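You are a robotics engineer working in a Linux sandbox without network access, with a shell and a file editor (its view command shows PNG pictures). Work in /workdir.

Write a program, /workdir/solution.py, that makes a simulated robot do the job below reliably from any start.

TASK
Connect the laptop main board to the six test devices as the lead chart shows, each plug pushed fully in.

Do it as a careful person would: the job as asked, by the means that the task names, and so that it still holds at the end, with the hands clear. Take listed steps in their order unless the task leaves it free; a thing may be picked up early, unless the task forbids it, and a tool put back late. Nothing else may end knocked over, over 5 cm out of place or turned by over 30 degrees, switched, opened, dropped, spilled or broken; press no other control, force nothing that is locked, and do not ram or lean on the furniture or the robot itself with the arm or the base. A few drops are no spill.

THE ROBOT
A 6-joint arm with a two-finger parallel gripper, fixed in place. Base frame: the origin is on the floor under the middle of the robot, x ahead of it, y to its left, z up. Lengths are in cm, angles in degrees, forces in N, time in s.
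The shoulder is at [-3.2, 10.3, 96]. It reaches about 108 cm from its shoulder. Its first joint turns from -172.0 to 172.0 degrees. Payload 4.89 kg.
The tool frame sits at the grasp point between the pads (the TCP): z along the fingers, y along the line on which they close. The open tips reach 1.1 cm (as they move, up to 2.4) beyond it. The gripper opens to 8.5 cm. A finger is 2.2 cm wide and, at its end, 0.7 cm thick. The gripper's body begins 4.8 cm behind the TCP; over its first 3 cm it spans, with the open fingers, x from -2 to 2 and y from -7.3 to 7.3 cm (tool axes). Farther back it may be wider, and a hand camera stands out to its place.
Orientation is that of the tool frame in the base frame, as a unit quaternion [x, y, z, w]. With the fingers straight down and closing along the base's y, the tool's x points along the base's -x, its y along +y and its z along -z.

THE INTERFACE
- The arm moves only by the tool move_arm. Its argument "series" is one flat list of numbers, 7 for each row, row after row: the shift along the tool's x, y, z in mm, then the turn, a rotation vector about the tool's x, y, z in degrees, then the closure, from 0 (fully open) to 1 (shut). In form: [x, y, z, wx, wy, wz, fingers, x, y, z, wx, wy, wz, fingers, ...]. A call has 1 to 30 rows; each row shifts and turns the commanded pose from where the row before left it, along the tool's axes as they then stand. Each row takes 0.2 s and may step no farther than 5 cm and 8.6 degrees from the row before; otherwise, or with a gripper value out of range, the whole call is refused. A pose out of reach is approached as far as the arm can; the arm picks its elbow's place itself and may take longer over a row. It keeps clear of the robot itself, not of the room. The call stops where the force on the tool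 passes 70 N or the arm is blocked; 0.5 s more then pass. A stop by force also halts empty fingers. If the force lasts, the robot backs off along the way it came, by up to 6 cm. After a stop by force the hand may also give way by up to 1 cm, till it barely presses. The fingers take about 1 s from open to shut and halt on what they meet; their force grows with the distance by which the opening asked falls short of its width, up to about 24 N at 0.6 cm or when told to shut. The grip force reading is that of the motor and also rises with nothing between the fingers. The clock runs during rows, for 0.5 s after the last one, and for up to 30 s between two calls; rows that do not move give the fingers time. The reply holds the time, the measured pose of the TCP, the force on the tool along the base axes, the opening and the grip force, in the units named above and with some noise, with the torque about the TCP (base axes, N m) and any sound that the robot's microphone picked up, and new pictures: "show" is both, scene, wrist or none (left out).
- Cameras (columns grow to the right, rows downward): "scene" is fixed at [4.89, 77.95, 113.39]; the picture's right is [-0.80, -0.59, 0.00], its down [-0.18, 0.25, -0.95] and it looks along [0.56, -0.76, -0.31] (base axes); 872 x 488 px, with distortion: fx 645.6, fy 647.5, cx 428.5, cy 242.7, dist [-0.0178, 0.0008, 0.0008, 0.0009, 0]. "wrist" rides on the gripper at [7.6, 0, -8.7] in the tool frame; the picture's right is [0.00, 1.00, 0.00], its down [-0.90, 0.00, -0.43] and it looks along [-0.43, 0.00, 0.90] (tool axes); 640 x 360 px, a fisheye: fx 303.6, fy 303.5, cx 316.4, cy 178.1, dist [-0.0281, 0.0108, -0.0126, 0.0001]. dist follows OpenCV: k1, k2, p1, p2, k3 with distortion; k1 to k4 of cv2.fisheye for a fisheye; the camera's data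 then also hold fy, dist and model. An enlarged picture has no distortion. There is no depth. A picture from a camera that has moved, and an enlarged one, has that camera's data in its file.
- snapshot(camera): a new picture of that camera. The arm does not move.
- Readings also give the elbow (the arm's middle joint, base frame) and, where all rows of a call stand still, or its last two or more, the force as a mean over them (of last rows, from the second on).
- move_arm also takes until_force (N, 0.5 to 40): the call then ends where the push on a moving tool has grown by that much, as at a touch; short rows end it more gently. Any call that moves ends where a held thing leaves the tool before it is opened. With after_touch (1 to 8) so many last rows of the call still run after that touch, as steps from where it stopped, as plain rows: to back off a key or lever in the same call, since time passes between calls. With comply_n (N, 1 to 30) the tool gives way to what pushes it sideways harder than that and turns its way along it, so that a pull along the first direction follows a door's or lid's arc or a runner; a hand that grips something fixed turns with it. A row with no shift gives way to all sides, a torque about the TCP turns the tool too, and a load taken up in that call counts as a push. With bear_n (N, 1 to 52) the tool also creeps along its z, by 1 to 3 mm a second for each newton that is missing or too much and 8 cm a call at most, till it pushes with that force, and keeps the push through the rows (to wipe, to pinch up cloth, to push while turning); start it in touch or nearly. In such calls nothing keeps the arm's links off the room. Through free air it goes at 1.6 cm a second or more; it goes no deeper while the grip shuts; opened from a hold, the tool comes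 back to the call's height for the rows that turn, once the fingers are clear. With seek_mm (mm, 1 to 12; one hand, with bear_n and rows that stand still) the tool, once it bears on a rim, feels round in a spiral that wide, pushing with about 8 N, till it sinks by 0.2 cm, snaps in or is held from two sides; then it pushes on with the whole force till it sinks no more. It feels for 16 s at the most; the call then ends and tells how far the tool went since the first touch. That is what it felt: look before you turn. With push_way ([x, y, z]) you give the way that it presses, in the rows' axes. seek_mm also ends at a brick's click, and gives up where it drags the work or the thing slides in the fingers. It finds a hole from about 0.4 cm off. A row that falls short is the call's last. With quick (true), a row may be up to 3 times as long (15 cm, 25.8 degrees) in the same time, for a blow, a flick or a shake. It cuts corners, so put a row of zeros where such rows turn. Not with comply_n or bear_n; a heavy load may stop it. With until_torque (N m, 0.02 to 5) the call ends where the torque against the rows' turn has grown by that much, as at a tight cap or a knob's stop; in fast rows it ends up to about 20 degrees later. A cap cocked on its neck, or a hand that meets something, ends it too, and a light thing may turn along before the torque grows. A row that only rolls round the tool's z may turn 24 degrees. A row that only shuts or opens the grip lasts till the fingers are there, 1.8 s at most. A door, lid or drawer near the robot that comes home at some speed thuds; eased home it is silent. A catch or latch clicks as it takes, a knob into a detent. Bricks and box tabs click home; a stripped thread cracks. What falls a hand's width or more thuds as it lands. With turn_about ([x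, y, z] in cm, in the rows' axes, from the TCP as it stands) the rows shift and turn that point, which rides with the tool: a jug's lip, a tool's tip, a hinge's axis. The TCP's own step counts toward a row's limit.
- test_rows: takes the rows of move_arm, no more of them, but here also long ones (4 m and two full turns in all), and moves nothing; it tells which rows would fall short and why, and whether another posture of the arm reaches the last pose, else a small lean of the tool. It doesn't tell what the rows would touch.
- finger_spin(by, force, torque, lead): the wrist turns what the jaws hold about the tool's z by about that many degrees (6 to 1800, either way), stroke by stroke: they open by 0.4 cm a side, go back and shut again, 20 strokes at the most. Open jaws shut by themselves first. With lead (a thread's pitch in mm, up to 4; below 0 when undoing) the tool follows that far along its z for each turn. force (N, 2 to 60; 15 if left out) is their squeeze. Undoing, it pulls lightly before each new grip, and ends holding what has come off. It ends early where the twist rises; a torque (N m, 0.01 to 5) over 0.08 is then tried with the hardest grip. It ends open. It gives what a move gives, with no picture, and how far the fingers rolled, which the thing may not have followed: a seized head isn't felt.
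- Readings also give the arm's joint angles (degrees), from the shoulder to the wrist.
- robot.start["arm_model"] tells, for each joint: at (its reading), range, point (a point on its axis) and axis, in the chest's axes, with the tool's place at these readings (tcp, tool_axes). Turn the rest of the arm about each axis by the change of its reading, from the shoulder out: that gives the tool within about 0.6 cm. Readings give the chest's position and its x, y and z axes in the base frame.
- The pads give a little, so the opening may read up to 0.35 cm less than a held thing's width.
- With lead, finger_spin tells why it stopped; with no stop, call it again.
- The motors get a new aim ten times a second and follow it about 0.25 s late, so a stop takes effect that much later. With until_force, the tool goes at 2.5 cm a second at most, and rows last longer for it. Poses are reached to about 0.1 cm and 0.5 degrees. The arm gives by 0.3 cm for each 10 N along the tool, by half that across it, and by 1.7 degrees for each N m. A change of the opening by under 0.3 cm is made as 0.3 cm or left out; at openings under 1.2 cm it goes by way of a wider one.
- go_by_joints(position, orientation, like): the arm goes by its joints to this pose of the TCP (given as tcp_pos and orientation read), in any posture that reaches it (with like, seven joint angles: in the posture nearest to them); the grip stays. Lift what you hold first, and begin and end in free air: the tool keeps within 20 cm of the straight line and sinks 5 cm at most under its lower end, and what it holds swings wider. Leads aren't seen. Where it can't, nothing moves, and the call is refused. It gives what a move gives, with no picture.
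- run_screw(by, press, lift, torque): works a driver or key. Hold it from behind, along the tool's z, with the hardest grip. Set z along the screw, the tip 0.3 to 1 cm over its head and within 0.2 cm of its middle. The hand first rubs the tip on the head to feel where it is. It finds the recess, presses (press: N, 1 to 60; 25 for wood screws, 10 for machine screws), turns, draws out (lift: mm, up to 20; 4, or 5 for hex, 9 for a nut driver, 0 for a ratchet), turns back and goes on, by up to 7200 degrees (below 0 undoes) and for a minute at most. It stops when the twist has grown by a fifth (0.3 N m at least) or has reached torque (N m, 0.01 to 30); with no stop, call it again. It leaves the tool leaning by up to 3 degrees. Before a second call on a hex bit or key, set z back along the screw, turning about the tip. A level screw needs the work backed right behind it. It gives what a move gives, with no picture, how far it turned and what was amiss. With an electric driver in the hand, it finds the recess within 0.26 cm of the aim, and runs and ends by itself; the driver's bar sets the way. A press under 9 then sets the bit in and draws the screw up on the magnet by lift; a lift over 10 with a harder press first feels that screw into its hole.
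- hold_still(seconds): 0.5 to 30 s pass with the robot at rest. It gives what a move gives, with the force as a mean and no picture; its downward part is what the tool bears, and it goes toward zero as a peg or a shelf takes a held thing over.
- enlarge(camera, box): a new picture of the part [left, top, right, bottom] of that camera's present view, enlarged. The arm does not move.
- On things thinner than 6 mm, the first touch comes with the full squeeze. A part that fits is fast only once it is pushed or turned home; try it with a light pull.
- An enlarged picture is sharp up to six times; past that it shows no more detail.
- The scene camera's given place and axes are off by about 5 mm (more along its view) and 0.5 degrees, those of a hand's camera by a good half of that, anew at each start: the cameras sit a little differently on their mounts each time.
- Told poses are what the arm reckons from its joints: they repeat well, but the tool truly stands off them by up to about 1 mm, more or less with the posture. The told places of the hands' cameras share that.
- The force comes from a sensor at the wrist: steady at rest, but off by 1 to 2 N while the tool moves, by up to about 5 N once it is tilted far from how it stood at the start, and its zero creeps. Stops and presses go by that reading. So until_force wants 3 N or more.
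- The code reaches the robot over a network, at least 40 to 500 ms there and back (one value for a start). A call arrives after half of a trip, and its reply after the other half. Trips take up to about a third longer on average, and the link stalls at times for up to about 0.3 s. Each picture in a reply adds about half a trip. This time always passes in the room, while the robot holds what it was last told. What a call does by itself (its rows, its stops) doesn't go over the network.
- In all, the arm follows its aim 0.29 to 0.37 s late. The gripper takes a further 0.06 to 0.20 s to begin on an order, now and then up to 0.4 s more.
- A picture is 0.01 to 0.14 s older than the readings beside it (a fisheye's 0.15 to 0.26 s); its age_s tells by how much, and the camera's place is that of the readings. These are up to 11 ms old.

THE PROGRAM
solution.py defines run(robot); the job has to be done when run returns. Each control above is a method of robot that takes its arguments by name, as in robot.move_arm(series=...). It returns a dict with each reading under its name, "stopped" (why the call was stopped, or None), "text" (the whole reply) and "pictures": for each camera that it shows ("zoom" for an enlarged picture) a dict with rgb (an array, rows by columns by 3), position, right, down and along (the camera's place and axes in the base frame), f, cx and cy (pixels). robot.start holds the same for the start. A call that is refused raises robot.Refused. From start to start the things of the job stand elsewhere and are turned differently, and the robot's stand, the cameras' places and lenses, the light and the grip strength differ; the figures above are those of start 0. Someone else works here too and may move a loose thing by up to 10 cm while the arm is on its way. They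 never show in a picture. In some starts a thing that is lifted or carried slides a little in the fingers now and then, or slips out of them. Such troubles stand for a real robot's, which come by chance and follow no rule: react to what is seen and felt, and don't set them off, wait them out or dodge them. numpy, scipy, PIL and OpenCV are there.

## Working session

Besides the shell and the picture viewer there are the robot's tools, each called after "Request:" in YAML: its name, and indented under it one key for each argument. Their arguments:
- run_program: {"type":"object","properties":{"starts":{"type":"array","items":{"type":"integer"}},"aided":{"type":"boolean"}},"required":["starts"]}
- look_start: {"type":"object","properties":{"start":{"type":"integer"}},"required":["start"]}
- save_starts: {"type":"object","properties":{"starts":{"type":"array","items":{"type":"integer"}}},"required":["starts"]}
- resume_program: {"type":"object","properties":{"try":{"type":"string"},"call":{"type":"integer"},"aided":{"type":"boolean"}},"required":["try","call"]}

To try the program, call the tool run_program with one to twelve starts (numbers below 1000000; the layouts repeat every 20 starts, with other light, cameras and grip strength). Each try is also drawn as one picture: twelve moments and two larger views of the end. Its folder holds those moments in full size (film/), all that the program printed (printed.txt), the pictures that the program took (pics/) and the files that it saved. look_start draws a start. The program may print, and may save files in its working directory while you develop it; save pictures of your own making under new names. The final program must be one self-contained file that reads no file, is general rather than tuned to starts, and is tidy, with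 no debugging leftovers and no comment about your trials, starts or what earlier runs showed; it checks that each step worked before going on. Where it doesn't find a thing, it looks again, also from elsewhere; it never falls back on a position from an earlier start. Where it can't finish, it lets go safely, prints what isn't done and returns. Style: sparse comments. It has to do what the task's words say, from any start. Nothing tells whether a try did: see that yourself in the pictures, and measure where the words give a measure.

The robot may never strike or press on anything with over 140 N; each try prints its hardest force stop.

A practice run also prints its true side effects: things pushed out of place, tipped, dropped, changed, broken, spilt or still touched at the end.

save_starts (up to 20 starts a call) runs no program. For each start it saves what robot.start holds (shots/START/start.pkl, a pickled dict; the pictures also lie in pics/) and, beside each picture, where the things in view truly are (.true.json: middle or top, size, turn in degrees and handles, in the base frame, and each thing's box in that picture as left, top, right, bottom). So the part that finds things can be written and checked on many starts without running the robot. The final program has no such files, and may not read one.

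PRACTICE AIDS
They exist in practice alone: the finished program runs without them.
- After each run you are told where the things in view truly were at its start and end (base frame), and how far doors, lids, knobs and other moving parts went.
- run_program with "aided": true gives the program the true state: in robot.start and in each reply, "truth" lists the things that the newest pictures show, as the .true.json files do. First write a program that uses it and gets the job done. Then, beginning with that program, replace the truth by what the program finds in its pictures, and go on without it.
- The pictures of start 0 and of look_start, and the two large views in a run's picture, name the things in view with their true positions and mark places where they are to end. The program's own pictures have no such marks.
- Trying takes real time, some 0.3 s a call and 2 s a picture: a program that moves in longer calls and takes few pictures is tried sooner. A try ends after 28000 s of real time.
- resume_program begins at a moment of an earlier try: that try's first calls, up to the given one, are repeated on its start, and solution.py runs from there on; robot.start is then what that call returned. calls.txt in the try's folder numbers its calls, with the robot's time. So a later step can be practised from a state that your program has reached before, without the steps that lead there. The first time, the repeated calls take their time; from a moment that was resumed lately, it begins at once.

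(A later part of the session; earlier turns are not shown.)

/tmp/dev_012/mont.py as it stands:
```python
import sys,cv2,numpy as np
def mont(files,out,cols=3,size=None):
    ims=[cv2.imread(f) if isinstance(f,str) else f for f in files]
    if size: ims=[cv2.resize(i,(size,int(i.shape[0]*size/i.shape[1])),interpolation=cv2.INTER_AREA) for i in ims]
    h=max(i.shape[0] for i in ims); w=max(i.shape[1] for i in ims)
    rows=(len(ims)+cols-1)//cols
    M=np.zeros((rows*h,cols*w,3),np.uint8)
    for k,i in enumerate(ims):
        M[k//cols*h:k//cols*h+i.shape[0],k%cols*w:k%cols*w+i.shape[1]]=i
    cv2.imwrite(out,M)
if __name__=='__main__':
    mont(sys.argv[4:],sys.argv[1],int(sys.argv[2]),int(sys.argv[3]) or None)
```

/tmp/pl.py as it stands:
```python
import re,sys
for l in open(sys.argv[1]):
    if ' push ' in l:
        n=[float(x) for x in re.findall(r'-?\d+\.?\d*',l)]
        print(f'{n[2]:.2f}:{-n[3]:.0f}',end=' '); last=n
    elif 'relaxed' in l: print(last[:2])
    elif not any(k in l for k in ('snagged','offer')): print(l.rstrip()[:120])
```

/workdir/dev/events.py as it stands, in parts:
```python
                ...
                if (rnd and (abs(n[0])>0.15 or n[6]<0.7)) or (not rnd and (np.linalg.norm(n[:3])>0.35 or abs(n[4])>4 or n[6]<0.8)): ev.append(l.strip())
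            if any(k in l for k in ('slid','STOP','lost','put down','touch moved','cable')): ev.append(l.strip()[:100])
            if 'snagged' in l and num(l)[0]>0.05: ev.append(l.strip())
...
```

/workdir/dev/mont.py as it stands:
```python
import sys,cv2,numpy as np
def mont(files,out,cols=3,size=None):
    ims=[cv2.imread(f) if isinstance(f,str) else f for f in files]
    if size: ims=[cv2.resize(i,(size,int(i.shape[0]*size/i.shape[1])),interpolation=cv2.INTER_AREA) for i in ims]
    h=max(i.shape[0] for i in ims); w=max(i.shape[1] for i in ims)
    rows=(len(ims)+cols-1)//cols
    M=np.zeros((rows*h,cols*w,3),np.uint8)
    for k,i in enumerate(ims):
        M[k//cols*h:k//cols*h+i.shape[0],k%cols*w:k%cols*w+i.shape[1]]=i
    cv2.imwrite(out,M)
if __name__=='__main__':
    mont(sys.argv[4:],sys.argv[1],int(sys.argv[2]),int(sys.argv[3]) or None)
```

Request:
run_program:
  starts: [1200,2305,3409,4513,5615,6716,7817,8919,9034,10142,11246,12350]

```text
start 1200: the program ran to its end; ended at 624 s after 466 calls; force stops 0; side effects: none; picture: runs/022_start1200/film.png
truly, at the start (base frame, cm): red test lead middle [56.0, 22.9, 74.3]; red plug middle [62.2, 18.7, 74.5], turned -92.0 degrees; red plug middle [62.5, 26.7, 74.5], turned -92.0 degrees; blue test lead middle [52.1, 23.5, 74.2]; blue plug middle [62.2, 13.1, 74.5], turned -91.0 degrees; blue plug middle [62.6, 33.4, 74.5], turned -91.0 degrees; yellow test lead middle [49.2, 26.8, 74.2]; yellow plug middle [62.0, 9.5, 74.6], turned -94.0 degrees; yellow plug middle [64.5, 42.0, 74.6], turned -94.0 degrees; white test lead middle [45.6, -7.9, 74.2]; white plug middle [62.6, 5.3, 74.4], turned -102.0 degrees; white plug middle [56.0, -26.6, 74.4], turned -102.0 degrees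; orange test lead middle [53.6, -8.4, 74.2]; orange plug middle [65.6, -0.5, 74.4], turned -101.0 degrees; orange plug middle [61.6, -20.4, 74.4], turned -101.0 degrees; green test lead middle [49.1, -5.8, 74.6]
truly, at the end (base frame, cm): red test lead middle [61.4, 20.2, 77.1]; red plug middle [67.7, 16.2, 77.6], turned -90.0 degrees; red plug middle [67.7, 24.2, 77.6], turned -90.0 degrees; blue test lead middle [57.6, 22.7, 75.6]; blue plug middle [67.6, 12.6, 77.6], turned -90.0 degrees; blue plug middle [67.6, 32.9, 77.6], turned -90.0 degrees; yellow test lead middle [53.6, 25.8, 75.1]; yellow plug middle [67.8, 9.0, 77.6], turned -90.0 degrees; yellow plug middle [67.8, 41.6, 77.6], turned -90.0 degrees; white test lead middle [53.7, -10.1, 75.3]; white plug middle [67.7, 5.4, 77.6], turned -90.0 degrees; white plug middle [67.7, -27.2, 77.6], turned -90.0 degrees; orange test lead middle [57.6, -8.3, 75.6]; orange plug middle [67.5, 1.8, 77.6], turned -90.0 degrees; orange plug middle [67.5, -18.5, 77.6], turned -90.0 degrees; green test lead middle [61.4, -5.8, 77.2]
tries [1, 1, 1, 1, 1, 1, 1, 1, 1, 1, 1, 1]
All twelve plugs are in.

start 2305: the program ran to its end; ended at 685 s after 478 calls; force stops 0; side effects: none; picture: runs/022_start2305/film.png
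truly, at the start (base frame, cm): red test lead middle [62.1, 38.4, 74.3]; red plug middle [68.4, 34.4, 74.5], turned -90.0 degrees; red plug middle [68.4, 42.4, 74.5], turned -90.0 degrees; blue test lead middle [54.5, 36.7, 74.2]; blue plug middle [65.5, 27.4, 74.5], turned -85.0 degrees; blue plug middle [63.9, 47.7, 74.5], turned -85.0 degrees; yellow test lead middle [54.5, 37.7, 74.2]; yellow plug middle [69.7, 22.4, 74.6], turned -86.0 degrees; yellow plug middle [67.5, 54.9, 74.6], turned -86.0 degrees; white test lead middle [51.1, 2.8, 74.2]; white plug middle [63.1, 20.6, 74.4], turned -84.0 degrees; white plug middle [66.8, -11.8, 74.4], turned -84.0 degrees; orange test lead middle [53.2, 6.0, 74.2]; orange plug middle [62.5, 17.1, 74.4], turned -85.0 degrees; orange plug middle [64.3, -3.2, 74.4], turned -85.0 degrees; green test lead middle [59.3, 2.6, 74.3]
truly, at the end (base frame, cm): red test lead middle [66.4, 35.2, 77.4]; red plug middle [72.7, 31.2, 77.6], turned -90.0 degrees; red plug middle [72.7, 39.2, 77.7], turned -90.0 degrees; blue test lead middle [62.6, 37.7, 75.6]; blue plug middle [72.7, 27.6, 77.6], turned -90.0 degrees; blue plug middle [72.7, 47.9, 77.6], turned -90.0 degrees; yellow test lead middle [58.7, 39.5, 75.1]; yellow plug middle [72.9, 24.0, 77.6], turned -90.0 degrees; yellow plug middle [72.9, 56.6, 77.6], turned -90.0 degrees; white test lead middle [58.6, 4.3, 75.3]; white plug middle [72.7, 20.4, 77.6], turned -90.0 degrees; white plug middle [72.6, -12.2, 77.6], turned -90.0 degrees; orange test lead middle [62.6, 6.7, 75.6]; orange plug middle [72.5, 16.8, 77.6], turned -90.0 degrees; orange plug middle [72.5, -3.5, 77.6], turned -90.0 degrees; green test lead middle [66.4, 9.2, 77.3]
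tries [1, 1, 1, 1, 1, 1, 1, 1, 1, 1, 1, 1]
All twelve plugs are in.

start 3409: the program ran to its end; ended at 635 s after 466 calls; force stops 0; side effects: none; picture: runs/022_start3409/film.png
truly, at the start (base frame, cm): red test lead middle [64.1, 28.0, 74.3]; red plug middle [71.9, 27.3, 74.5], turned -58.0 degrees; red plug middle [67.7, 34.0, 74.5], turned -58.0 degrees; blue test lead middle [57.2, 36.1, 74.2]; blue plug middle [65.4, 24.2, 74.5], turned -101.0 degrees; blue plug middle [69.3, 44.1, 74.5], turned -101.0 degrees; yellow test lead middle [56.2, 34.6, 74.2]; yellow plug middle [72.2, 20.0, 74.6], turned -83.0 degrees; yellow plug middle [68.4, 52.4, 74.6], turned -83.0 degrees; white test lead middle [52.1, 1.3, 73.4]; white plug middle [68.0, 15.5, 74.4], turned -98.0 degrees; white plug middle [63.7, -16.8, 74.4], turned -98.0 degrees; orange test lead middle [61.7, -2.1, 74.2]; orange plug middle [69.1, 10.2, 74.4], turned -76.0 degrees; orange plug middle [74.1, -9.4, 74.4], turned -76.0 degrees; green test lead middle [64.7, 0.1, 74.3]
truly, at the end (base frame, cm): red test lead middle [71.5, 30.9, 77.1]; red plug middle [77.7, 26.2, 77.6], turned -90.0 degrees; red plug middle [77.7, 34.2, 77.6], turned -90.0 degrees; blue test lead middle [67.4, 32.3, 76.0]; blue plug middle [77.6, 22.6, 77.6], turned -90.0 degrees; blue plug middle [77.6, 42.9, 77.6], turned -90.0 degrees; yellow test lead middle [63.7, 34.5, 75.1]; yellow plug middle [77.9, 19.0, 77.6], turned -90.0 degrees; yellow plug middle [77.8, 51.6, 77.6], turned -90.0 degrees; white test lead middle [63.7, -0.2, 75.2]; white plug middle [77.7, 15.4, 77.6], turned -90.0 degrees; white plug middle [77.7, -17.2, 77.6], turned -90.0 degrees; orange test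 lead middle [67.6, 1.7, 75.6]; orange plug middle [77.5, 11.8, 77.6], turned -90.0 degrees; orange plug middle [77.5, -8.5, 77.6], turned -90.0 degrees; green test lead middle [71.4, 4.2, 77.2]
tries [1, 1, 1, 1, 1, 1, 1, 1, 1, 1, 1, 1]
All twelve plugs are in.

start 4513: the program ran to its end; ended at 755 s after 529 calls; force stops 0; side effects: none; picture: runs/022_start4513/film.png
truly, at the start (base frame, cm): red test lead middle [65.9, 37.0, 74.3]; red plug middle [70.3, 30.9, 74.5], turned -111.0 degrees; red plug middle [73.2, 38.4, 74.5], turned -111.0 degrees; blue test lead middle [61.9, 32.8, 74.2]; blue plug middle [72.1, 22.6, 74.5], turned -90.0 degrees; blue plug middle [72.1, 42.9, 74.5], turned -90.0 degrees; yellow test lead middle [59.7, 32.5, 74.2]; yellow plug middle [74.3, 16.6, 74.6], turned -87.0 degrees; yellow plug middle [73.3, 49.2, 74.6], turned -88.0 degrees; white test lead middle [52.5, 0.0, 73.1]; white plug middle [64.7, 18.9, 74.5], turned -78.0 degrees; white plug middle [67.4, -15.1, 74.4], turned -86.0 degrees; orange test lead middle [58.6, 5.9, 74.2]; orange plug middle [72.0, 11.1, 74.4], turned -114.0 degrees; orange plug middle [63.9, -7.5, 74.4], turned -113.0 degrees; green test lead middle [58.3, 5.5, 74.3]
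truly, at the end (base frame, cm): red test lead middle [71.4, 30.2, 77.2]; red plug middle [77.7, 26.2, 77.6], turned -90.0 degrees; red plug middle [77.7, 34.2, 77.6], turned -90.0 degrees; blue test lead middle [67.6, 32.8, 75.6]; blue plug middle [77.6, 22.6, 77.6], turned -90.0 degrees; blue plug middle [77.6, 42.9, 77.6], turned -90.0 degrees; yellow test lead middle [63.7, 34.1, 75.1]; yellow plug middle [77.8, 19.0, 77.6], turned -90.0 degrees; yellow plug middle [77.9, 51.6, 77.6], turned -90.0 degrees; white test lead middle [63.6, -0.5, 75.2]; white plug middle [77.7, 15.4, 77.6], turned -90.0 degrees; white plug middle [77.7, -17.2, 77.6], turned -90.0 degrees; orange test lead middle [67.6, 1.8, 75.6]; orange plug middle [77.5, 11.8, 77.6], turned -90.0 degrees; orange plug middle [77.5, -8.5, 77.6], turned -90.0 degrees; green test lead middle [71.4, 4.2, 77.3]
tries [1, 1, 4, 1, 1, 1, 1, 1, 1, 1, 1, 1]
All twelve plugs are in.

start 5615: the program ran to its end; ended at 629 s after 456 calls; force stops 0; side effects: none; picture: runs/022_start5615/film.png
truly, at the start (base frame, cm): red test lead middle [72.5, 30.0, 74.3]; red plug middle [79.9, 28.4, 74.5], turned -69.0 degrees; red plug middle [77.1, 35.9, 74.5], turned -69.0 degrees; blue test lead middle [65.0, 33.0, 74.2]; blue plug middle [74.2, 21.9, 74.6], turned -96.0 degrees; blue plug middle [76.2, 42.1, 74.5], turned -96.0 degrees; yellow test lead middle [68.8, 41.1, 74.4]; yellow plug middle [81.3, 21.1, 74.6], turned -87.0 degrees; yellow plug middle [79.6, 53.7, 74.6], turned -87.0 degrees; white test lead middle [68.2, -0.9, 74.2]; white plug middle [82.1, 15.4, 74.4], turned -90.0 degrees; white plug middle [82.1, -17.2, 74.4], turned -90.0 degrees; orange test lead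 middle [73.4, 1.8, 74.2]; orange plug middle [86.2, 8.3, 74.4], turned -108.0 degrees; orange plug middle [80.0, -11.0, 74.4], turned -108.0 degrees; green test lead middle [73.9, 0.8, 74.3]
truly, at the end (base frame, cm): red test lead middle [81.4, 30.2, 76.7]; red plug middle [87.7, 26.2, 77.6], turned -90.0 degrees; red plug middle [87.7, 34.2, 77.6], turned -90.0 degrees; blue test lead middle [77.6, 32.6, 75.6]; blue plug middle [87.6, 22.6, 77.6], turned -90.0 degrees; blue plug middle [87.6, 42.9, 77.5], turned -90.0 degrees; yellow test lead middle [75.8, 39.1, 75.7]; yellow plug middle [87.8, 19.0, 77.6], turned -90.0 degrees; yellow plug middle [87.9, 51.6, 77.6], turned -90.0 degrees; white test lead middle [73.6, -0.8, 75.3]; white plug middle [87.7, 15.4, 77.6], turned -90.0 degrees; white plug middle [87.7, -17.2, 77.6], turned -90.0 degrees; orange test lead middle [77.6, 1.7, 75.6]; orange plug middle [87.5, 11.8, 77.6], turned -90.0 degrees; orange plug middle [87.5, -8.5, 77.6], turned -90.0 degrees; green test lead middle [81.4, 4.2, 77.3]
tries [1, 1, 1, 1, 1, 1, 1, 1, 1, 1, 1, 1]
All twelve plugs are in.

start 6716: the program ran to its end; ended at 813 s after 569 calls; force stops 0; side effects: none; picture: runs/022_start6716/film.png
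truly, at the start (base frame, cm): red test lead middle [59.1, 34.9, 74.3]; red plug middle [65.2, 30.5, 74.5], turned -93.0 degrees; red plug middle [65.7, 38.5, 74.5], turned -93.0 degrees; blue test lead middle [52.2, 43.4, 74.3]; blue plug middle [55.8, 29.1, 74.6], turned -125.0 degrees; blue plug middle [66.1, 46.5, 74.5], turned -122.0 degrees; yellow test lead middle [54.3, 41.4, 74.3]; yellow plug middle [70.5, 27.0, 74.6], turned -82.0 degrees; yellow plug middle [65.8, 59.2, 74.6], turned -80.0 degrees; white test lead middle [48.3, 3.2, 73.6]; white plug middle [61.8, 19.9, 74.4], turned -88.0 degrees; white plug middle [62.8, -12.7, 74.4], turned -88.0 degrees; orange test lead middle [57.7, 9.5, 74.2]; orange plug middle [70.0, 18.0, 74.4], turned -102.0 degrees; orange plug middle [65.7, -1.8, 74.4], turned -102.0 degrees; green test lead middle [57.4, 10.3, 74.3]
truly, at the end (base frame, cm): red test lead middle [66.4, 35.2, 77.1]; red plug middle [72.7, 31.2, 77.6], turned -90.0 degrees; red plug middle [72.7, 39.2, 77.6], turned -90.0 degrees; blue test lead middle [62.4, 37.9, 75.7]; blue plug middle [72.7, 27.6, 77.6], turned -90.0 degrees; blue plug middle [72.7, 47.9, 77.6], turned -90.0 degrees; yellow test lead middle [60.2, 38.3, 75.2]; yellow plug middle [72.9, 24.0, 77.6], turned -90.0 degrees; yellow plug middle [72.9, 56.6, 77.5], turned -90.0 degrees; white test lead middle [58.6, 4.4, 75.3]; white plug middle [72.6, 20.4, 77.7], turned -90.0 degrees; white plug middle [72.6, -12.2, 77.6], turned -90.0 degrees; orange test lead middle [62.5, 6.0, 75.6]; orange plug middle [72.5, 16.8, 77.6], turned -90.0 degrees; orange plug middle [72.5, -3.5, 77.5], turned -90.0 degrees; green test lead middle [66.4, 9.2, 77.3]
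tries [1, 1, 1, 1, 1, 1, 1, 1, 1, 1, 1, 1]
Not connected: LOAD TESTER

start 7817: the program ran to its end; ended at 880 s after 512 calls; force stops 0; side effects: none; picture: runs/022_start7817/film.png
truly, at the start (base frame, cm): red test lead middle [74.0, 18.2, 74.3]; red plug middle [81.4, 16.9, 74.5], turned -68.0 degrees; red plug middle [78.4, 24.3, 74.5], turned -68.0 degrees; blue test lead middle [69.5, 22.3, 74.2]; blue plug middle [80.2, 12.5, 74.5], turned -88.0 degrees; blue plug middle [79.4, 32.8, 74.5], turned -88.0 degrees; yellow test lead middle [53.5, 18.9, 71.6]; yellow plug middle [67.6, 4.1, 74.8], turned -82.0 degrees; yellow plug middle [65.5, 36.6, 74.7], turned -86.0 degrees; white test lead middle [53.3, -5.0, 71.7]; white plug middle [67.5, 10.9, 74.5], turned -89.0 degrees; white plug middle [65.7, -21.6, 74.5], turned -92.0 degrees; orange test lead middle [65.1, -4.0, 74.2]; orange plug middle [80.1, 0.4, 74.4], turned -124.0 degrees; orange plug middle [68.8, -16.4, 74.4], turned -124.0 degrees; green test lead middle [73.0, -7.7, 74.3]
truly, at the end (base frame, cm): red test lead middle [76.4, 20.2, 77.2]; red plug middle [82.7, 16.2, 77.6], turned -90.0 degrees; red plug middle [82.7, 24.2, 77.6], turned -90.0 degrees; blue test lead middle [72.6, 22.7, 75.5]; blue plug middle [82.6, 12.6, 77.6], turned -90.0 degrees; blue plug middle [82.6, 32.9, 77.6], turned -90.0 degrees; yellow test lead middle [68.7, 24.5, 75.1]; yellow plug middle [82.9, 9.0, 77.6], turned -90.0 degrees; yellow plug middle [82.9, 41.6, 77.6], turned -90.0 degrees; white test lead middle [68.8, -11.3, 75.2]; white plug middle [82.7, 5.4, 77.6], turned -90.0 degrees; white plug middle [82.7, -27.2, 77.6], turned -90.0 degrees; orange test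 lead middle [72.8, -10.1, 75.7]; orange plug middle [82.5, 1.8, 77.6], turned -90.0 degrees; orange plug middle [82.5, -18.5, 77.6], turned -90.0 degrees; green test lead middle [76.4, -5.8, 77.3]
tries [1, 1, 2, 1, 1, 1, 1, 1, 1, 1, 1, 1]
All twelve plugs are in.

start 8919: the program ran to its end; ended at 711 s after 559 calls; force stops 0; side effects: none; picture: runs/022_start8919/film.png
truly, at the start (base frame, cm): red test lead middle [78.1, 25.5, 74.3]; red plug middle [85.4, 23.8, 74.5], turned -71.0 degrees; red plug middle [82.8, 31.3, 74.5], turned -71.0 degrees; blue test lead middle [69.2, 26.9, 74.2]; blue plug middle [80.4, 17.8, 74.5], turned -85.0 degrees; blue plug middle [78.5, 38.0, 74.5], turned -85.0 degrees; yellow test lead middle [61.9, 29.5, 73.0]; yellow plug middle [75.1, 12.6, 74.6], turned -92.0 degrees; yellow plug middle [76.5, 45.2, 74.6], turned -92.0 degrees; white test lead middle [70.8, -4.8, 74.2]; white plug middle [86.3, 10.1, 74.4], turned -95.0 degrees; white plug middle [83.2, -22.4, 74.4], turned -95.0 degrees; orange test lead middle [73.8, -5.9, 74.2]; orange plug middle [84.5, 3.7, 74.4], turned -93.0 degrees; orange plug middle [83.5, -16.5, 74.4], turned -93.0 degrees; green test lead middle [70.2, 0.7, 74.6]
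truly, at the end (base frame, cm): red test lead middle [81.4, 25.2, 77.2]; red plug middle [87.7, 21.2, 77.6], turned -90.0 degrees; red plug middle [87.7, 29.2, 77.6], turned -90.0 degrees; blue test lead middle [77.6, 27.7, 75.6]; blue plug middle [87.7, 17.5, 77.6], turned -90.0 degrees; blue plug middle [87.7, 37.9, 77.6], turned -90.0 degrees; yellow test lead middle [73.6, 29.7, 75.1]; yellow plug middle [87.9, 14.0, 77.6], turned -90.0 degrees; yellow plug middle [87.8, 46.6, 77.5], turned -90.0 degrees; white test lead middle [73.6, -5.3, 75.2]; white plug middle [87.7, 10.4, 77.6], turned -90.0 degrees; white plug middle [87.6, -22.3, 77.6], turned -90.0 degrees; orange test lead middle [77.6, -3.3, 75.6]; orange plug middle [87.5, 6.7, 77.6], turned -90.0 degrees; orange plug middle [87.5, -13.5, 77.6], turned -90.0 degrees; green test lead middle [81.4, -0.8, 77.3]
tries [1, 1, 1, 1, 1, 1, 1, 1, 1, 1, 1, 1]
All twelve plugs are in.

start 9034: the program ran to its end; ended at 630 s after 499 calls; force stops 0; side effects: none; picture: runs/022_start9034/film.png
truly, at the start (base frame, cm): red test lead middle [57.3, 26.5, 74.3]; red plug middle [64.6, 24.6, 74.5], turned -72.0 degrees; red plug middle [62.2, 32.2, 74.5], turned -72.0 degrees; blue test lead middle [46.2, 32.5, 74.2]; blue plug middle [56.4, 21.8, 74.5], turned -96.0 degrees; blue plug middle [56.7, 42.0, 74.5], turned -94.0 degrees; yellow test lead middle [46.7, 27.2, 74.3]; yellow plug middle [65.1, 15.9, 74.6], turned -72.0 degrees; yellow plug middle [55.6, 47.1, 74.6], turned -70.0 degrees; white test lead middle [45.8, -1.5, 74.3]; white plug middle [58.7, 15.5, 74.4], turned -91.0 degrees; white plug middle [60.3, -17.4, 74.4], turned -87.0 degrees; orange test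 lead middle [47.6, 1.6, 74.2]; orange plug middle [58.5, 11.1, 74.4], turned -94.0 degrees; orange plug middle [57.1, -9.2, 74.4], turned -94.0 degrees; green test lead middle [56.7, 8.0, 74.3]
truly, at the end (base frame, cm): red test lead middle [61.4, 30.2, 77.2]; red plug middle [67.7, 26.2, 77.6], turned -90.0 degrees; red plug middle [67.7, 34.2, 77.6], turned -90.0 degrees; blue test lead middle [57.6, 32.7, 75.6]; blue plug middle [67.6, 22.6, 77.6], turned -90.0 degrees; blue plug middle [67.6, 42.9, 77.6], turned -90.0 degrees; yellow test lead middle [54.5, 32.1, 75.2]; yellow plug middle [67.8, 19.0, 77.6], turned -89.0 degrees; yellow plug middle [67.8, 51.6, 77.6], turned -90.0 degrees; white test lead middle [53.9, 0.1, 75.3]; white plug middle [67.7, 15.4, 77.6], turned -90.0 degrees; white plug middle [67.7, -17.2, 77.6], turned -90.0 degrees; orange test lead middle [57.6, 1.7, 75.6]; orange plug middle [67.5, 11.8, 77.6], turned -90.0 degrees; orange plug middle [67.5, -8.5, 77.6], turned -90.0 degrees; green test lead middle [61.5, 3.3, 77.3]
tries [1, 1, 2, 1, 1, 1, 1, 1, 1, 1, 1, 1]
All twelve plugs are in.

start 10142: the program ran to its end; ended at 695 s after 507 calls; force stops 0; side effects: none; picture: runs/022_start10142/film.png
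truly, at the start (base frame, cm): red test lead middle [60.2, 26.0, 74.3]; red plug middle [65.1, 20.4, 74.5], turned -107.0 degrees; red plug middle [67.4, 28.0, 74.5], turned -107.0 degrees; blue test lead middle [51.7, 27.1, 74.2]; blue plug middle [58.0, 14.1, 74.5], turned -114.0 degrees; blue plug middle [65.0, 32.8, 74.5], turned -110.0 degrees; yellow test lead middle [53.7, 23.1, 74.4]; yellow plug middle [71.2, 9.4, 74.6], turned -81.0 degrees; yellow plug middle [64.2, 41.2, 74.6], turned -77.0 degrees; white test lead middle [50.8, -13.0, 74.2]; white plug middle [62.3, 5.1, 74.4], turned -82.0 degrees; white plug middle [67.0, -27.1, 74.4], turned -82.0 degrees; orange test lead middle [56.4, -8.7, 74.2]; orange plug middle [66.4, 1.7, 74.4], turned -89.0 degrees; orange plug middle [66.8, -18.6, 74.4], turned -89.0 degrees; green test lead middle [63.8, 2.4, 74.7]
truly, at the end (base frame, cm): red test lead middle [66.4, 20.2, 77.1]; red plug middle [72.7, 16.2, 77.6], turned -90.0 degrees; red plug middle [72.7, 24.2, 77.6], turned -90.0 degrees; blue test lead middle [62.6, 22.7, 75.6]; blue plug middle [72.6, 12.6, 77.6], turned -90.0 degrees; blue plug middle [72.6, 32.9, 77.6], turned -90.0 degrees; yellow test lead middle [58.7, 24.5, 75.1]; yellow plug middle [72.9, 9.0, 77.6], turned -90.0 degrees; yellow plug middle [72.8, 41.6, 77.5], turned -90.0 degrees; white test lead middle [58.6, -11.2, 75.3]; white plug middle [72.7, 5.4, 77.6], turned -90.0 degrees; white plug middle [72.7, -27.2, 77.6], turned -90.0 degrees; orange test lead middle [62.6, -8.3, 75.6]; orange plug middle [72.5, 1.8, 77.6], turned -90.0 degrees; orange plug middle [72.5, -18.5, 77.6], turned -90.0 degrees; green test lead middle [66.4, -5.7, 77.8]
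tries [1, 1, 1, 1, 1, 1, 1, 2, 2, 1, 1, 1]
All twelve plugs are in.

start 11246: the program ran to its end; ended at 704 s after 467 calls; force stops 0; side effects: none; picture: runs/022_start11246/film.png
truly, at the start (base frame, cm): red test lead middle [73.7, 28.4, 74.3]; red plug middle [80.3, 24.8, 74.5], turned -86.0 degrees; red plug middle [79.7, 32.8, 74.5], turned -86.0 degrees; blue test lead middle [63.3, 36.5, 74.2]; blue plug middle [69.7, 23.5, 74.5], turned -109.0 degrees; blue plug middle [76.3, 42.7, 74.5], turned -109.0 degrees; yellow test lead middle [65.7, 35.0, 74.4]; yellow plug middle [79.6, 19.0, 74.6], turned -90.0 degrees; yellow plug middle [79.6, 51.6, 74.6], turned -88.0 degrees; white test lead middle [56.9, -2.7, 73.0]; white plug middle [69.6, 14.4, 74.4], turned -86.0 degrees; white plug middle [71.6, -18.1, 74.4], turned -86.0 degrees; orange test lead middle [65.2, 2.6, 74.2]; orange plug middle [75.7, 12.5, 74.4], turned -92.0 degrees; orange plug middle [75.1, -7.8, 74.4], turned -92.0 degrees; green test lead middle [70.4, -1.2, 74.3]
truly, at the end (base frame, cm): red test lead middle [76.4, 30.2, 77.2]; red plug middle [82.7, 26.2, 77.6], turned -90.0 degrees; red plug middle [82.7, 34.2, 77.6], turned -90.0 degrees; blue test lead middle [72.6, 32.7, 75.6]; blue plug middle [82.6, 22.6, 77.6], turned -90.0 degrees; blue plug middle [82.6, 42.9, 77.6], turned -90.0 degrees; yellow test lead middle [68.6, 34.8, 75.2]; yellow plug middle [82.9, 19.0, 77.6], turned -90.0 degrees; yellow plug middle [82.9, 51.6, 77.6], turned -90.0 degrees; white test lead middle [68.6, -0.7, 75.3]; white plug middle [82.7, 15.4, 77.6], turned -90.0 degrees; white plug middle [82.7, -17.2, 77.6], turned -90.0 degrees; orange test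 lead middle [72.6, 1.7, 75.6]; orange plug middle [82.5, 11.8, 77.6], turned -90.0 degrees; orange plug middle [82.5, -8.5, 77.6], turned -90.0 degrees; green test lead middle [76.4, 4.2, 77.3]
tries [1, 1, 1, 1, 1, 1, 1, 1, 1, 1, 1, 1]
All twelve plugs are in.

start 12350: the program ran to its end; ended at 767 s after 460 calls; force stops 0; side effects: none; picture: runs/022_start12350/film.png
truly, at the start (base frame, cm): red test lead middle [65.0, 27.6, 74.6]; red plug middle [69.2, 21.5, 74.6], turned -112.0 degrees; red plug middle [72.5, 28.8, 74.5], turned -112.0 degrees; blue test lead middle [67.8, 26.7, 74.2]; blue plug middle [79.3, 17.9, 74.5], turned -84.0 degrees; blue plug middle [76.8, 38.0, 74.5], turned -81.0 degrees; yellow test lead middle [62.1, 30.7, 74.2]; yellow plug middle [75.9, 14.1, 74.6], turned -91.0 degrees; yellow plug middle [76.6, 46.7, 74.6], turned -91.0 degrees; white test lead middle [58.5, -3.2, 74.0]; white plug middle [75.0, 10.5, 74.4], turned -100.0 degrees; white plug middle [69.5, -21.7, 74.4], turned -100.0 degrees; orange test lead middle [67.4, 1.5, 74.2]; orange plug middle [81.2, 7.4, 74.4], turned -114.0 degrees; orange plug middle [72.9, -11.3, 74.4], turned -115.0 degrees; green test lead middle [73.4, -6.7, 74.3]
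truly, at the end (base frame, cm): red test lead middle [76.4, 25.2, 77.2]; red plug middle [82.7, 21.2, 77.6], turned -90.0 degrees; red plug middle [82.7, 29.2, 77.6], turned -90.0 degrees; blue test lead middle [72.6, 27.7, 75.6]; blue plug middle [82.6, 17.6, 77.6], turned -90.0 degrees; blue plug middle [82.6, 37.9, 77.6], turned -90.0 degrees; yellow test lead middle [68.6, 30.2, 75.1]; yellow plug middle [82.9, 14.0, 77.6], turned -90.0 degrees; yellow plug middle [82.9, 46.6, 77.6], turned -90.0 degrees; white test lead middle [68.6, -5.8, 75.3]; white plug middle [82.7, 10.4, 77.6], turned -90.0 degrees; white plug middle [82.7, -22.2, 77.6], turned -90.0 degrees; orange test lead middle [72.5, -4.1, 75.6]; orange plug middle [82.5, 6.8, 77.6], turned -90.0 degrees; orange plug middle [82.5, -13.5, 77.6], turned -90.0 degrees; green test lead middle [76.4, -0.8, 77.3]
tries [1, 1, 1, 1, 1, 1, 1, 1, 1, 1, 1, 1]
All twelve plugs are in.
```

```bash
cd /workdir && sed -i "s/'touch moved','cable')/'touch moved','cable','jammed')/" dev/events.py; python3 dev/events.py runs/022_start{6716,4513,7817,8919,9034,10142} | grep -v STOP | cut -c1-150; grep -A12 "== LOAD TESTER" runs/022_start6716/log.txt | head -3; grep "check LOAD" runs/022_start6716/log.txt
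```

```text
## runs/022_start6716 mount [ 0.43 -0.33  0.42] 0.71 [14 socket looks 12
USB white t 150.60
      in hand [ 0.34 -0.   -0.22][-0.1  2.7  0.1] 1.00 d036_hand
      slid [-0.28 -0.    0.29]
VIDEO blue t 301.20
        room [0.56 0.   0.5  0.25] [0.   0
      down [-0.04  0.08  0.2 ] [-2.   0.4  5.6] 2.73
      grip 1.99 38.10 [-1.86 -1.19  6.15]
      at grip [ 0.65  0.02 -0.43][-0.5  6.9  0.5] 1.00 d059_grip
LOAD TESTER orange t 663.80
      0 pushes
      inspect [72.13 -4.98 74.56][-2. -0.  0.] -> [72.13 -5.05 74.56][-0.7 -0.1  0. ] 0.01 d117_look d118_look offer [72.13, -4.98]
LOAD TESTER orange t 682.60
      0 pushes
      inspect [72.12 17.37 74.56][ 4. -0.  0.] -> [72.3  17.08 74.92][-2.7 11.3 -2.8] 0.33 d123_look d124_look offer [72.12, 17.37]
LOAD TESTER orange t 700.40
      0 pushes
      inspect [70.67 17.07 74.41][176.  -0.   0.] -> [69.74 17.28 75.84][-175.7   -5.4   -4.9] 0.32 d129_look d130_l offer [72.12, 14.72]
LOAD TESTER orange t 718.90
      0 pushes
      inspect [59.22 12.96 74.41][80. -0.  0.] -> [60.07 12.82 74.71][71.2  0.9 -1.6] 0.29 d135_look d136_look offer [61.27, 14.01]
LOAD TESTER orange t 751.80
      0 pushes
      inspect [58.07  8.76 74.56][-106.   -0.    0.] -> [58.25  9.84 76.46][-91.3   1.8   1. ] 0.27 d144_look d145_l offer [58.07, 8.76]
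LOAD TESTER orange t 769.10
      0 pushes
      inspect [59.97 13.11 74.56][60. -0.  0.] -> [60.21 12.91 75.07][53.9  4.7 -0.8] 0.29 d149_look d150_look offer [59.97, 13.11]
## runs/022_start4513 mount [ 0.03 -0.07  0.02] 0.85 [15 socket looks 12
USB white t 288.60
      0 pushes
        room [ 0.67 -0.45  0.5   0.5 ] [0.
      at grip [0.23 0.09 0.02][-0.1  4.7  0.1] 0.52 d059_grip
      snagged? 0.29
      put down [68.98 15.4  74.51][ 0.1 -0.   0. ]
USB white t 317.30
      0 pushes
        room [0.74 0.   0.5  0.5 ] [0.74 0
      grip 1.61 40.20 [ 0.29 -0.88  4.99]
      at grip [ 0.58 -0.06 -0.12][ 0.2  4.5 -0.3] 0.87 d065_grip
USB white t 343.80
      0 pushes
        room [ 0.26 -0.45  0.5   0.5 ] [0.
      at grip [ 0.03 -0.04 -0.03][-0.   0.4 -0. ] 0.78 d071_grip
      snagged? 0.32
      put down [64.48 17.77 74.51][ 0.1 -0.   0. ]
USB white t 662.40
        room [ 0.43 -0.45  0.25  0.5 ] [0.
      check NETWORK 0.26 [-0.26 -0.11  0.  ][ 1.5 -0.  -0.4] 0.77 d134_check
      forces [29.52  1.98  4.97]
## runs/022_start7817 mount [-0.14  0.3  -0.4 ] 0.84 [13 socket looks 12
NETWORK yellow t 241.30
      inspect [67.5   4.09 74.63][ 7.9 -0.   0. ] -> [67.35  4.01 74.73][  7.6  -1.3 -10.4] 0.97 d041_look d042_look offer [67.35, 3.99]
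USB white t 301.90
      2 pushes
      in hand [ 0.35 -0.01  0.05][  0.  -12.8   0. ] 0.99 d052_hand
      slid [-0.35 -0.01  0.03]
      jammed -0.47
      slid [-0.26 -0.04  0.04]
      put down [76.96  5.4  74.43][-0.1 -0.   0. ]
      forces [27.32  2.02  3.3 ]
TEST SPEAKER green t 724.10
      forces [25.12  1.1   4.12]
## runs/022_start8919 mount [ 0.15  0.18 -0.24] 0.75 [16 socket looks 12
AUDIO green t 171.90
      inspect [78.03  2.94 74.43][-18.1  -0.    0. ] -> [78.    2.94 74.52][-16.6  -5.8   0.1] 0.86 d041_look d042_l offer [77.53, 2.99]
NETWORK HUB yellow t 392.70
      in hand [ 0.12 -0.01 -0.16][0.  4.4 0. ] 1.00 d084_hand
TEST SPEAKER green t 527.40
      6 pushes
      jammed -0.01
      jammed -0.01
      jammed 0.03
      jammed 0.03
      jammed 0.01
      check NETWORK HUB 0.14 [-0.14 -0.02 -0.01][ 0.1  0.2 -0.2] 0.90 d126_check
      forces [30.61  1.74  4.66]
## runs/022_start9034 mount [ 0.31  0.37 -0.57] 0.83 [12 socket looks 12
USB white t 264.10
        room [0.2  0.   0.25 0.5 ] [0.26 0
      down [-0.01  0.07  0.26] [ 0.  -0.1  4.9] 2.60
      grip 1.61 26.70 [0.3  1.65 5.79]
      at grip [ 0.29 -0.    0.  ][0.  6.7 0. ] 0.60 d059_grip
      in hand [ 0.18 -0.01  0.09][0.  5.4 0. ] 1.00 d060_hand
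      slid [-0.19 -0.01 -0.05]
      put down [60.46  8.8  74.42][-0.2 -0.   0. ]
## runs/022_start10142 mount [-0.01 -0.19  0.09] 0.73 [11 socket looks 12
VIDEO blue t 47.00
        room [ 0.69 -0.45  0.25  0.5 ] [0.
NETWORK yellow t 185.70
      snagged? 0.06
DISK DOCK white t 380.70
      snagged? 0.08
LOAD TESTER orange t 473.20
      0 pushes
        room [ 0.94 -0.45  0.25  0.5 ] [0.
      cable 0.00 0.03 0.06 0.09 0.12 0.15 0.18 0.21 0.24
      put down [ 67.04 -15.15  74.4 ][-0.1 -0.   0. ]
LOAD TESTER orange t 553.50
        room [0.2 0.  0.5 0.5] [0.   0.2  
TEST SPEAKER green t 596.60
      0 pushes
      approach (20, np.float64(-20.0))
      down [ 0.13 -0.11 -0.15] [-3.1 -5.7  3.5] 3.45
      grip 0.92 41.10 [-3.5  -0.24  5.5 ]
      at grip [-0.38 -0.    0.  ][0. 0. 0.] 0.78 d115_grip
      put down [ 67.05 -10.75  74.45][-0.1 -0.   0. ]
===== LOAD TESTER orange t 505.60
  approach (13, np.float64(0.0))
inspect [65.83 -1.84 74.41][-12.  -0.   0.] -> [65.73 -1.8  74.36][-11.5  -1.4   1.5] 1.00 d089_look d090_look
check LOAD TESTER 0.06 [-0.06 -0.   -0.  ][-0.1  0.2  0.1] 0.70 d093_check
```

```bash
cd /workdir && awk '/===== TEST SPEAKER/{p=1} /^check TEST SPEAKER/{if(p){print;exit}} p' runs/022_start8919/log.txt > /tmp/l.txt; python3 /tmp/pl.py /tmp/l.txt; grep "^socket green" runs/022_start8919/log.txt; grep "^board" runs/022_start8919/log.txt | tail -1; grep -m8 " push " /tmp/l.txt; echo; awk '/===== USB/{p=1} /^check USB/{if(p){print;exit}} p' runs/022_start7817/log.txt > /tmp/l.txt; python3 /tmp/pl.py /tmp/l.txt; echo; grep -A9 "check NETWORK 0.26" runs/022_start4513/log.txt > /tmp/l.txt; python3 /tmp/pl.py /tmp/l.txt; python3 dev/mont.py v/a.png 4 400 runs/022_start6716/d093*.jpg runs/022_start4513/d13[45]*.jpg runs/022_start7817/d05[0-3]*.jpg runs/022_start9034/d060*.jpg
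```

```text
===== TEST SPEAKER green t 527.40
  approach (13, np.float64(0.0))
inspect [79.27 -7.72 74.43][-54.1  -0.    0. ] -> [79.34 -7.8  74.4 ][-55.    1.1   0. ] 0.90 d105_look d106_look
  room [0.  0.  0.5 0.5] [0. 0. 0. 0. 0. 0. 0. 0.]
  down [-0.04 -0.   -0.03] [ 0.2 -0.3  1.2] 1.88
  grip 0.92 38.90 [ 0.27 -0.11  1.35]
  at grip [ 0.04 -0.    0.  ][-0.  0.  0.] 1.00 d107_grip
  in hand [-0.05 -0.01  0.  ][-0.  0.  0.] 1.00 d108_hand
1.21:-0 0.92:3 0.59:3 0.49:10 0.39:17 0.37:21 0.32:25 0.31:28 [-0.01, 0.08]
  jammed -0.01
  in hand [-0.04  0.02  0.  ][-0.  0.  0.] 1.00 d109_hand
1.18:0 0.95:2 0.62:2 0.50:10 0.43:17 0.38:21 0.34:25 0.32:30 [-0.02, 0.09]
  jammed -0.01
  in hand [-0.02  0.01  0.  ][-0.  0.  0.] 1.00 d110_hand
1.23:-1 0.94:2 0.61:3 0.49:13 0.46:17 0.41:21 0.38:25 0.38:29 [-0.0, 0.11]
  jammed 0.03
  in hand [-0.1   0.02 -0.  ][-0.  0.  0.] 1.00 d111_hand
1.18:-1 0.95:3 0.57:3 0.54:12 0.44:17 0.40:21 0.36:26 0.35:29 [0.02, 0.11]
  jammed 0.03
  in hand [-0.04  0.01 -0.  ][-0.  0.  0.] 1.00 d112_hand
1.29:0 0.96:3 0.65:3 0.47:12 0.43:15 0.37:19 0.32:22 0.30:25 0.30:31 [0.01, 0.11]
  jammed 0.01
  in hand [-0.03 -0.02  0.  ][-0.  0.  0.] 1.00 d113_hand
1.27:1 0.93:4 0.56:3 0.46:9 0.37:16 0.30:21 -0.09:14 -0.09:15 -0.09:23 [0.01, 0.08]
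check TEST SPEAKER -0.07 [ 0.07 -0.02 -0.  ][0.1 0.1 0. ] 0.99 d114_check
socket green [89.01  3.16 77.59][ 0.1  0.  -0.1] 1.00 d007_socket
socket green [88.97 -4.81 77.61][ 0.1 -0.  -0.2] 1.00 d010_socket
board [88.99 12.17 73.98][-0.1 -0.   0. ]
    push [0.06 0.05] 1.21 [ 0.   -0.08  0.37] False 0.88
    push [0.   0.07] 0.92 [-3.16 -0.64  0.84] False 0.88
    push [-0.    0.05] 0.59 [-3.29 -0.55  0.02] False 0.88
    push [0.02 0.06] 0.49 [-9.95 -0.88  2.06] False 0.88
    push [-0.    0.05] 0.39 [-16.92  -0.61   2.73] False 0.88
    push [0.   0.06] 0.37 [-21.2   -0.22   1.82] False 0.88
    push [-0.01  0.08] 0.32 [-24.58  -0.89   2.67] False 0.88
    push [-0.01  0.08] 0.31 [-28.34  -0.04   3.48] False 0.88

===== USB white t 301.90
  approach (13, np.float64(-0.0))
inspect [67.87 10.83 74.43][-0.1 -0.   0. ] -> [67.57 10.92 74.43][-0.5 -1.6 -0. ] 0.89 d049_look d050_look
  room [0.09 0.   0.25 0.5 ] [0.22 0.   0.07 0.   0.13 0.   0.02 0.  ]
  down [ 0.02 -0.05  0.  ] [-0.7 -0.6  0.2] 2.35
  grip 1.60 45.10 [-0.66 -0.62  0.17]
  at grip [-0.01 -0.03  0.03][-0.2  0.4  0.2] 1.00 d051_grip
  in hand [ 0.35 -0.01  0.05][  0.  -12.8   0. ] 0.99 d052_hand
  slid [-0.35 -0.01  0.03]
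0.72:-0 0.46:3 0.44:12 0.44:19 0.40:25 0.15:25 0.10:23 0.06:27 [-0.02, -0.35]
  jammed -0.47
  in hand [ 0.26 -0.04  0.01][ 0.1  3.1 -0. ] 0.95 d053_hand
  slid [-0.26 -0.04  0.04]
  put down [76.96  5.4  74.43][-0.1 -0.   0. ]
d054_plan d055_plan d056_plan
===== VIDEO blue t 376.20
  approach (13, np.float64(-0.0))
inspect [80.27 12.51 74.53][-0.1 -0.   0. ] -> [80.19 12.47 74.48][ 2.5 -0.2  0.3] 0.87 d057_look d058_look
  room [0.  0.  0.5 0.5] [0. 0. 0. 0. 0. 0. 0. 0.]
  down [ 0.   -0.06  0.03] [-0.5 -0.7  0.2] 2.96
  grip 1.99 45.10 [-0.38 -0.52  0.3 ]
  at grip [ 0.05  0.01 -0.02][-0.1  0.2 -0. ] 1.00 d059_grip
  in hand [ 0.08  0.   -0.  ][ 0.   0.3 -0.1] 1.00 d060_hand
0.87:2 0.63:9 0.47:12 0.08:10 -0.02:13 -0.03:21 [0.02, 0.02]
check VIDEO -0.05 [ 0.05  0.01 -0.01][ 0.2 -0.3 -0.1] 0.97 d061_check
d062_plan d063_plan d064_plan
===== USB white t 432.70
  approach (13, np.float64(0.0))
inspect [76.76  5.22 74.43][-4.1 -0.   0. ] -> [76.58  5.25 74.42][-4.6 -0.2 -0.1] 0.86 d065_look d066_look
  room [0.  0.  0.5 0.5] [0. 0. 0. 0. 0. 0. 0. 0.]
  down [ 0.04 -0.02 -0.01] [-0.1 -0.7  0.1] 2.56
  grip 1.60 44.80 [-0.3  -0.8   0.42]
  at grip [-0.   -0.03  0.02][ 0.   0.2 -0.1] 1.00 d067_grip
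  in hand [ 0.   -0.01  0.02][-0.   0.1 -0.1] 0.96 d068_hand
0.79:2 0.61:8 0.41:13 0.38:16 -0.02:10 -0.03:19 [-0.01, 0.02]
check USB -0.03 [ 0.03 -0.01 -0.01][ 0.1 -0.2 -0.1] 0.96 d069_check

check NETWORK 0.26 [-0.26 -0.11  0.  ][ 1.5 -0.  -0.4] 0.77 d134_check
  down [-0.07 -0.07  0.05] [0.1 0.3 0.2] 2.60
  grip 1.40 40.10 [1.32 1.82 0.34]
0.17:10 0.02:15 0.01:19 0.01:23 -0.01:30 [0.02, 0.06]
check NETWORK -0.01 [ 0.01 -0.   -0.02][-0.  -0.1  0. ] 0.95 d135_check
```

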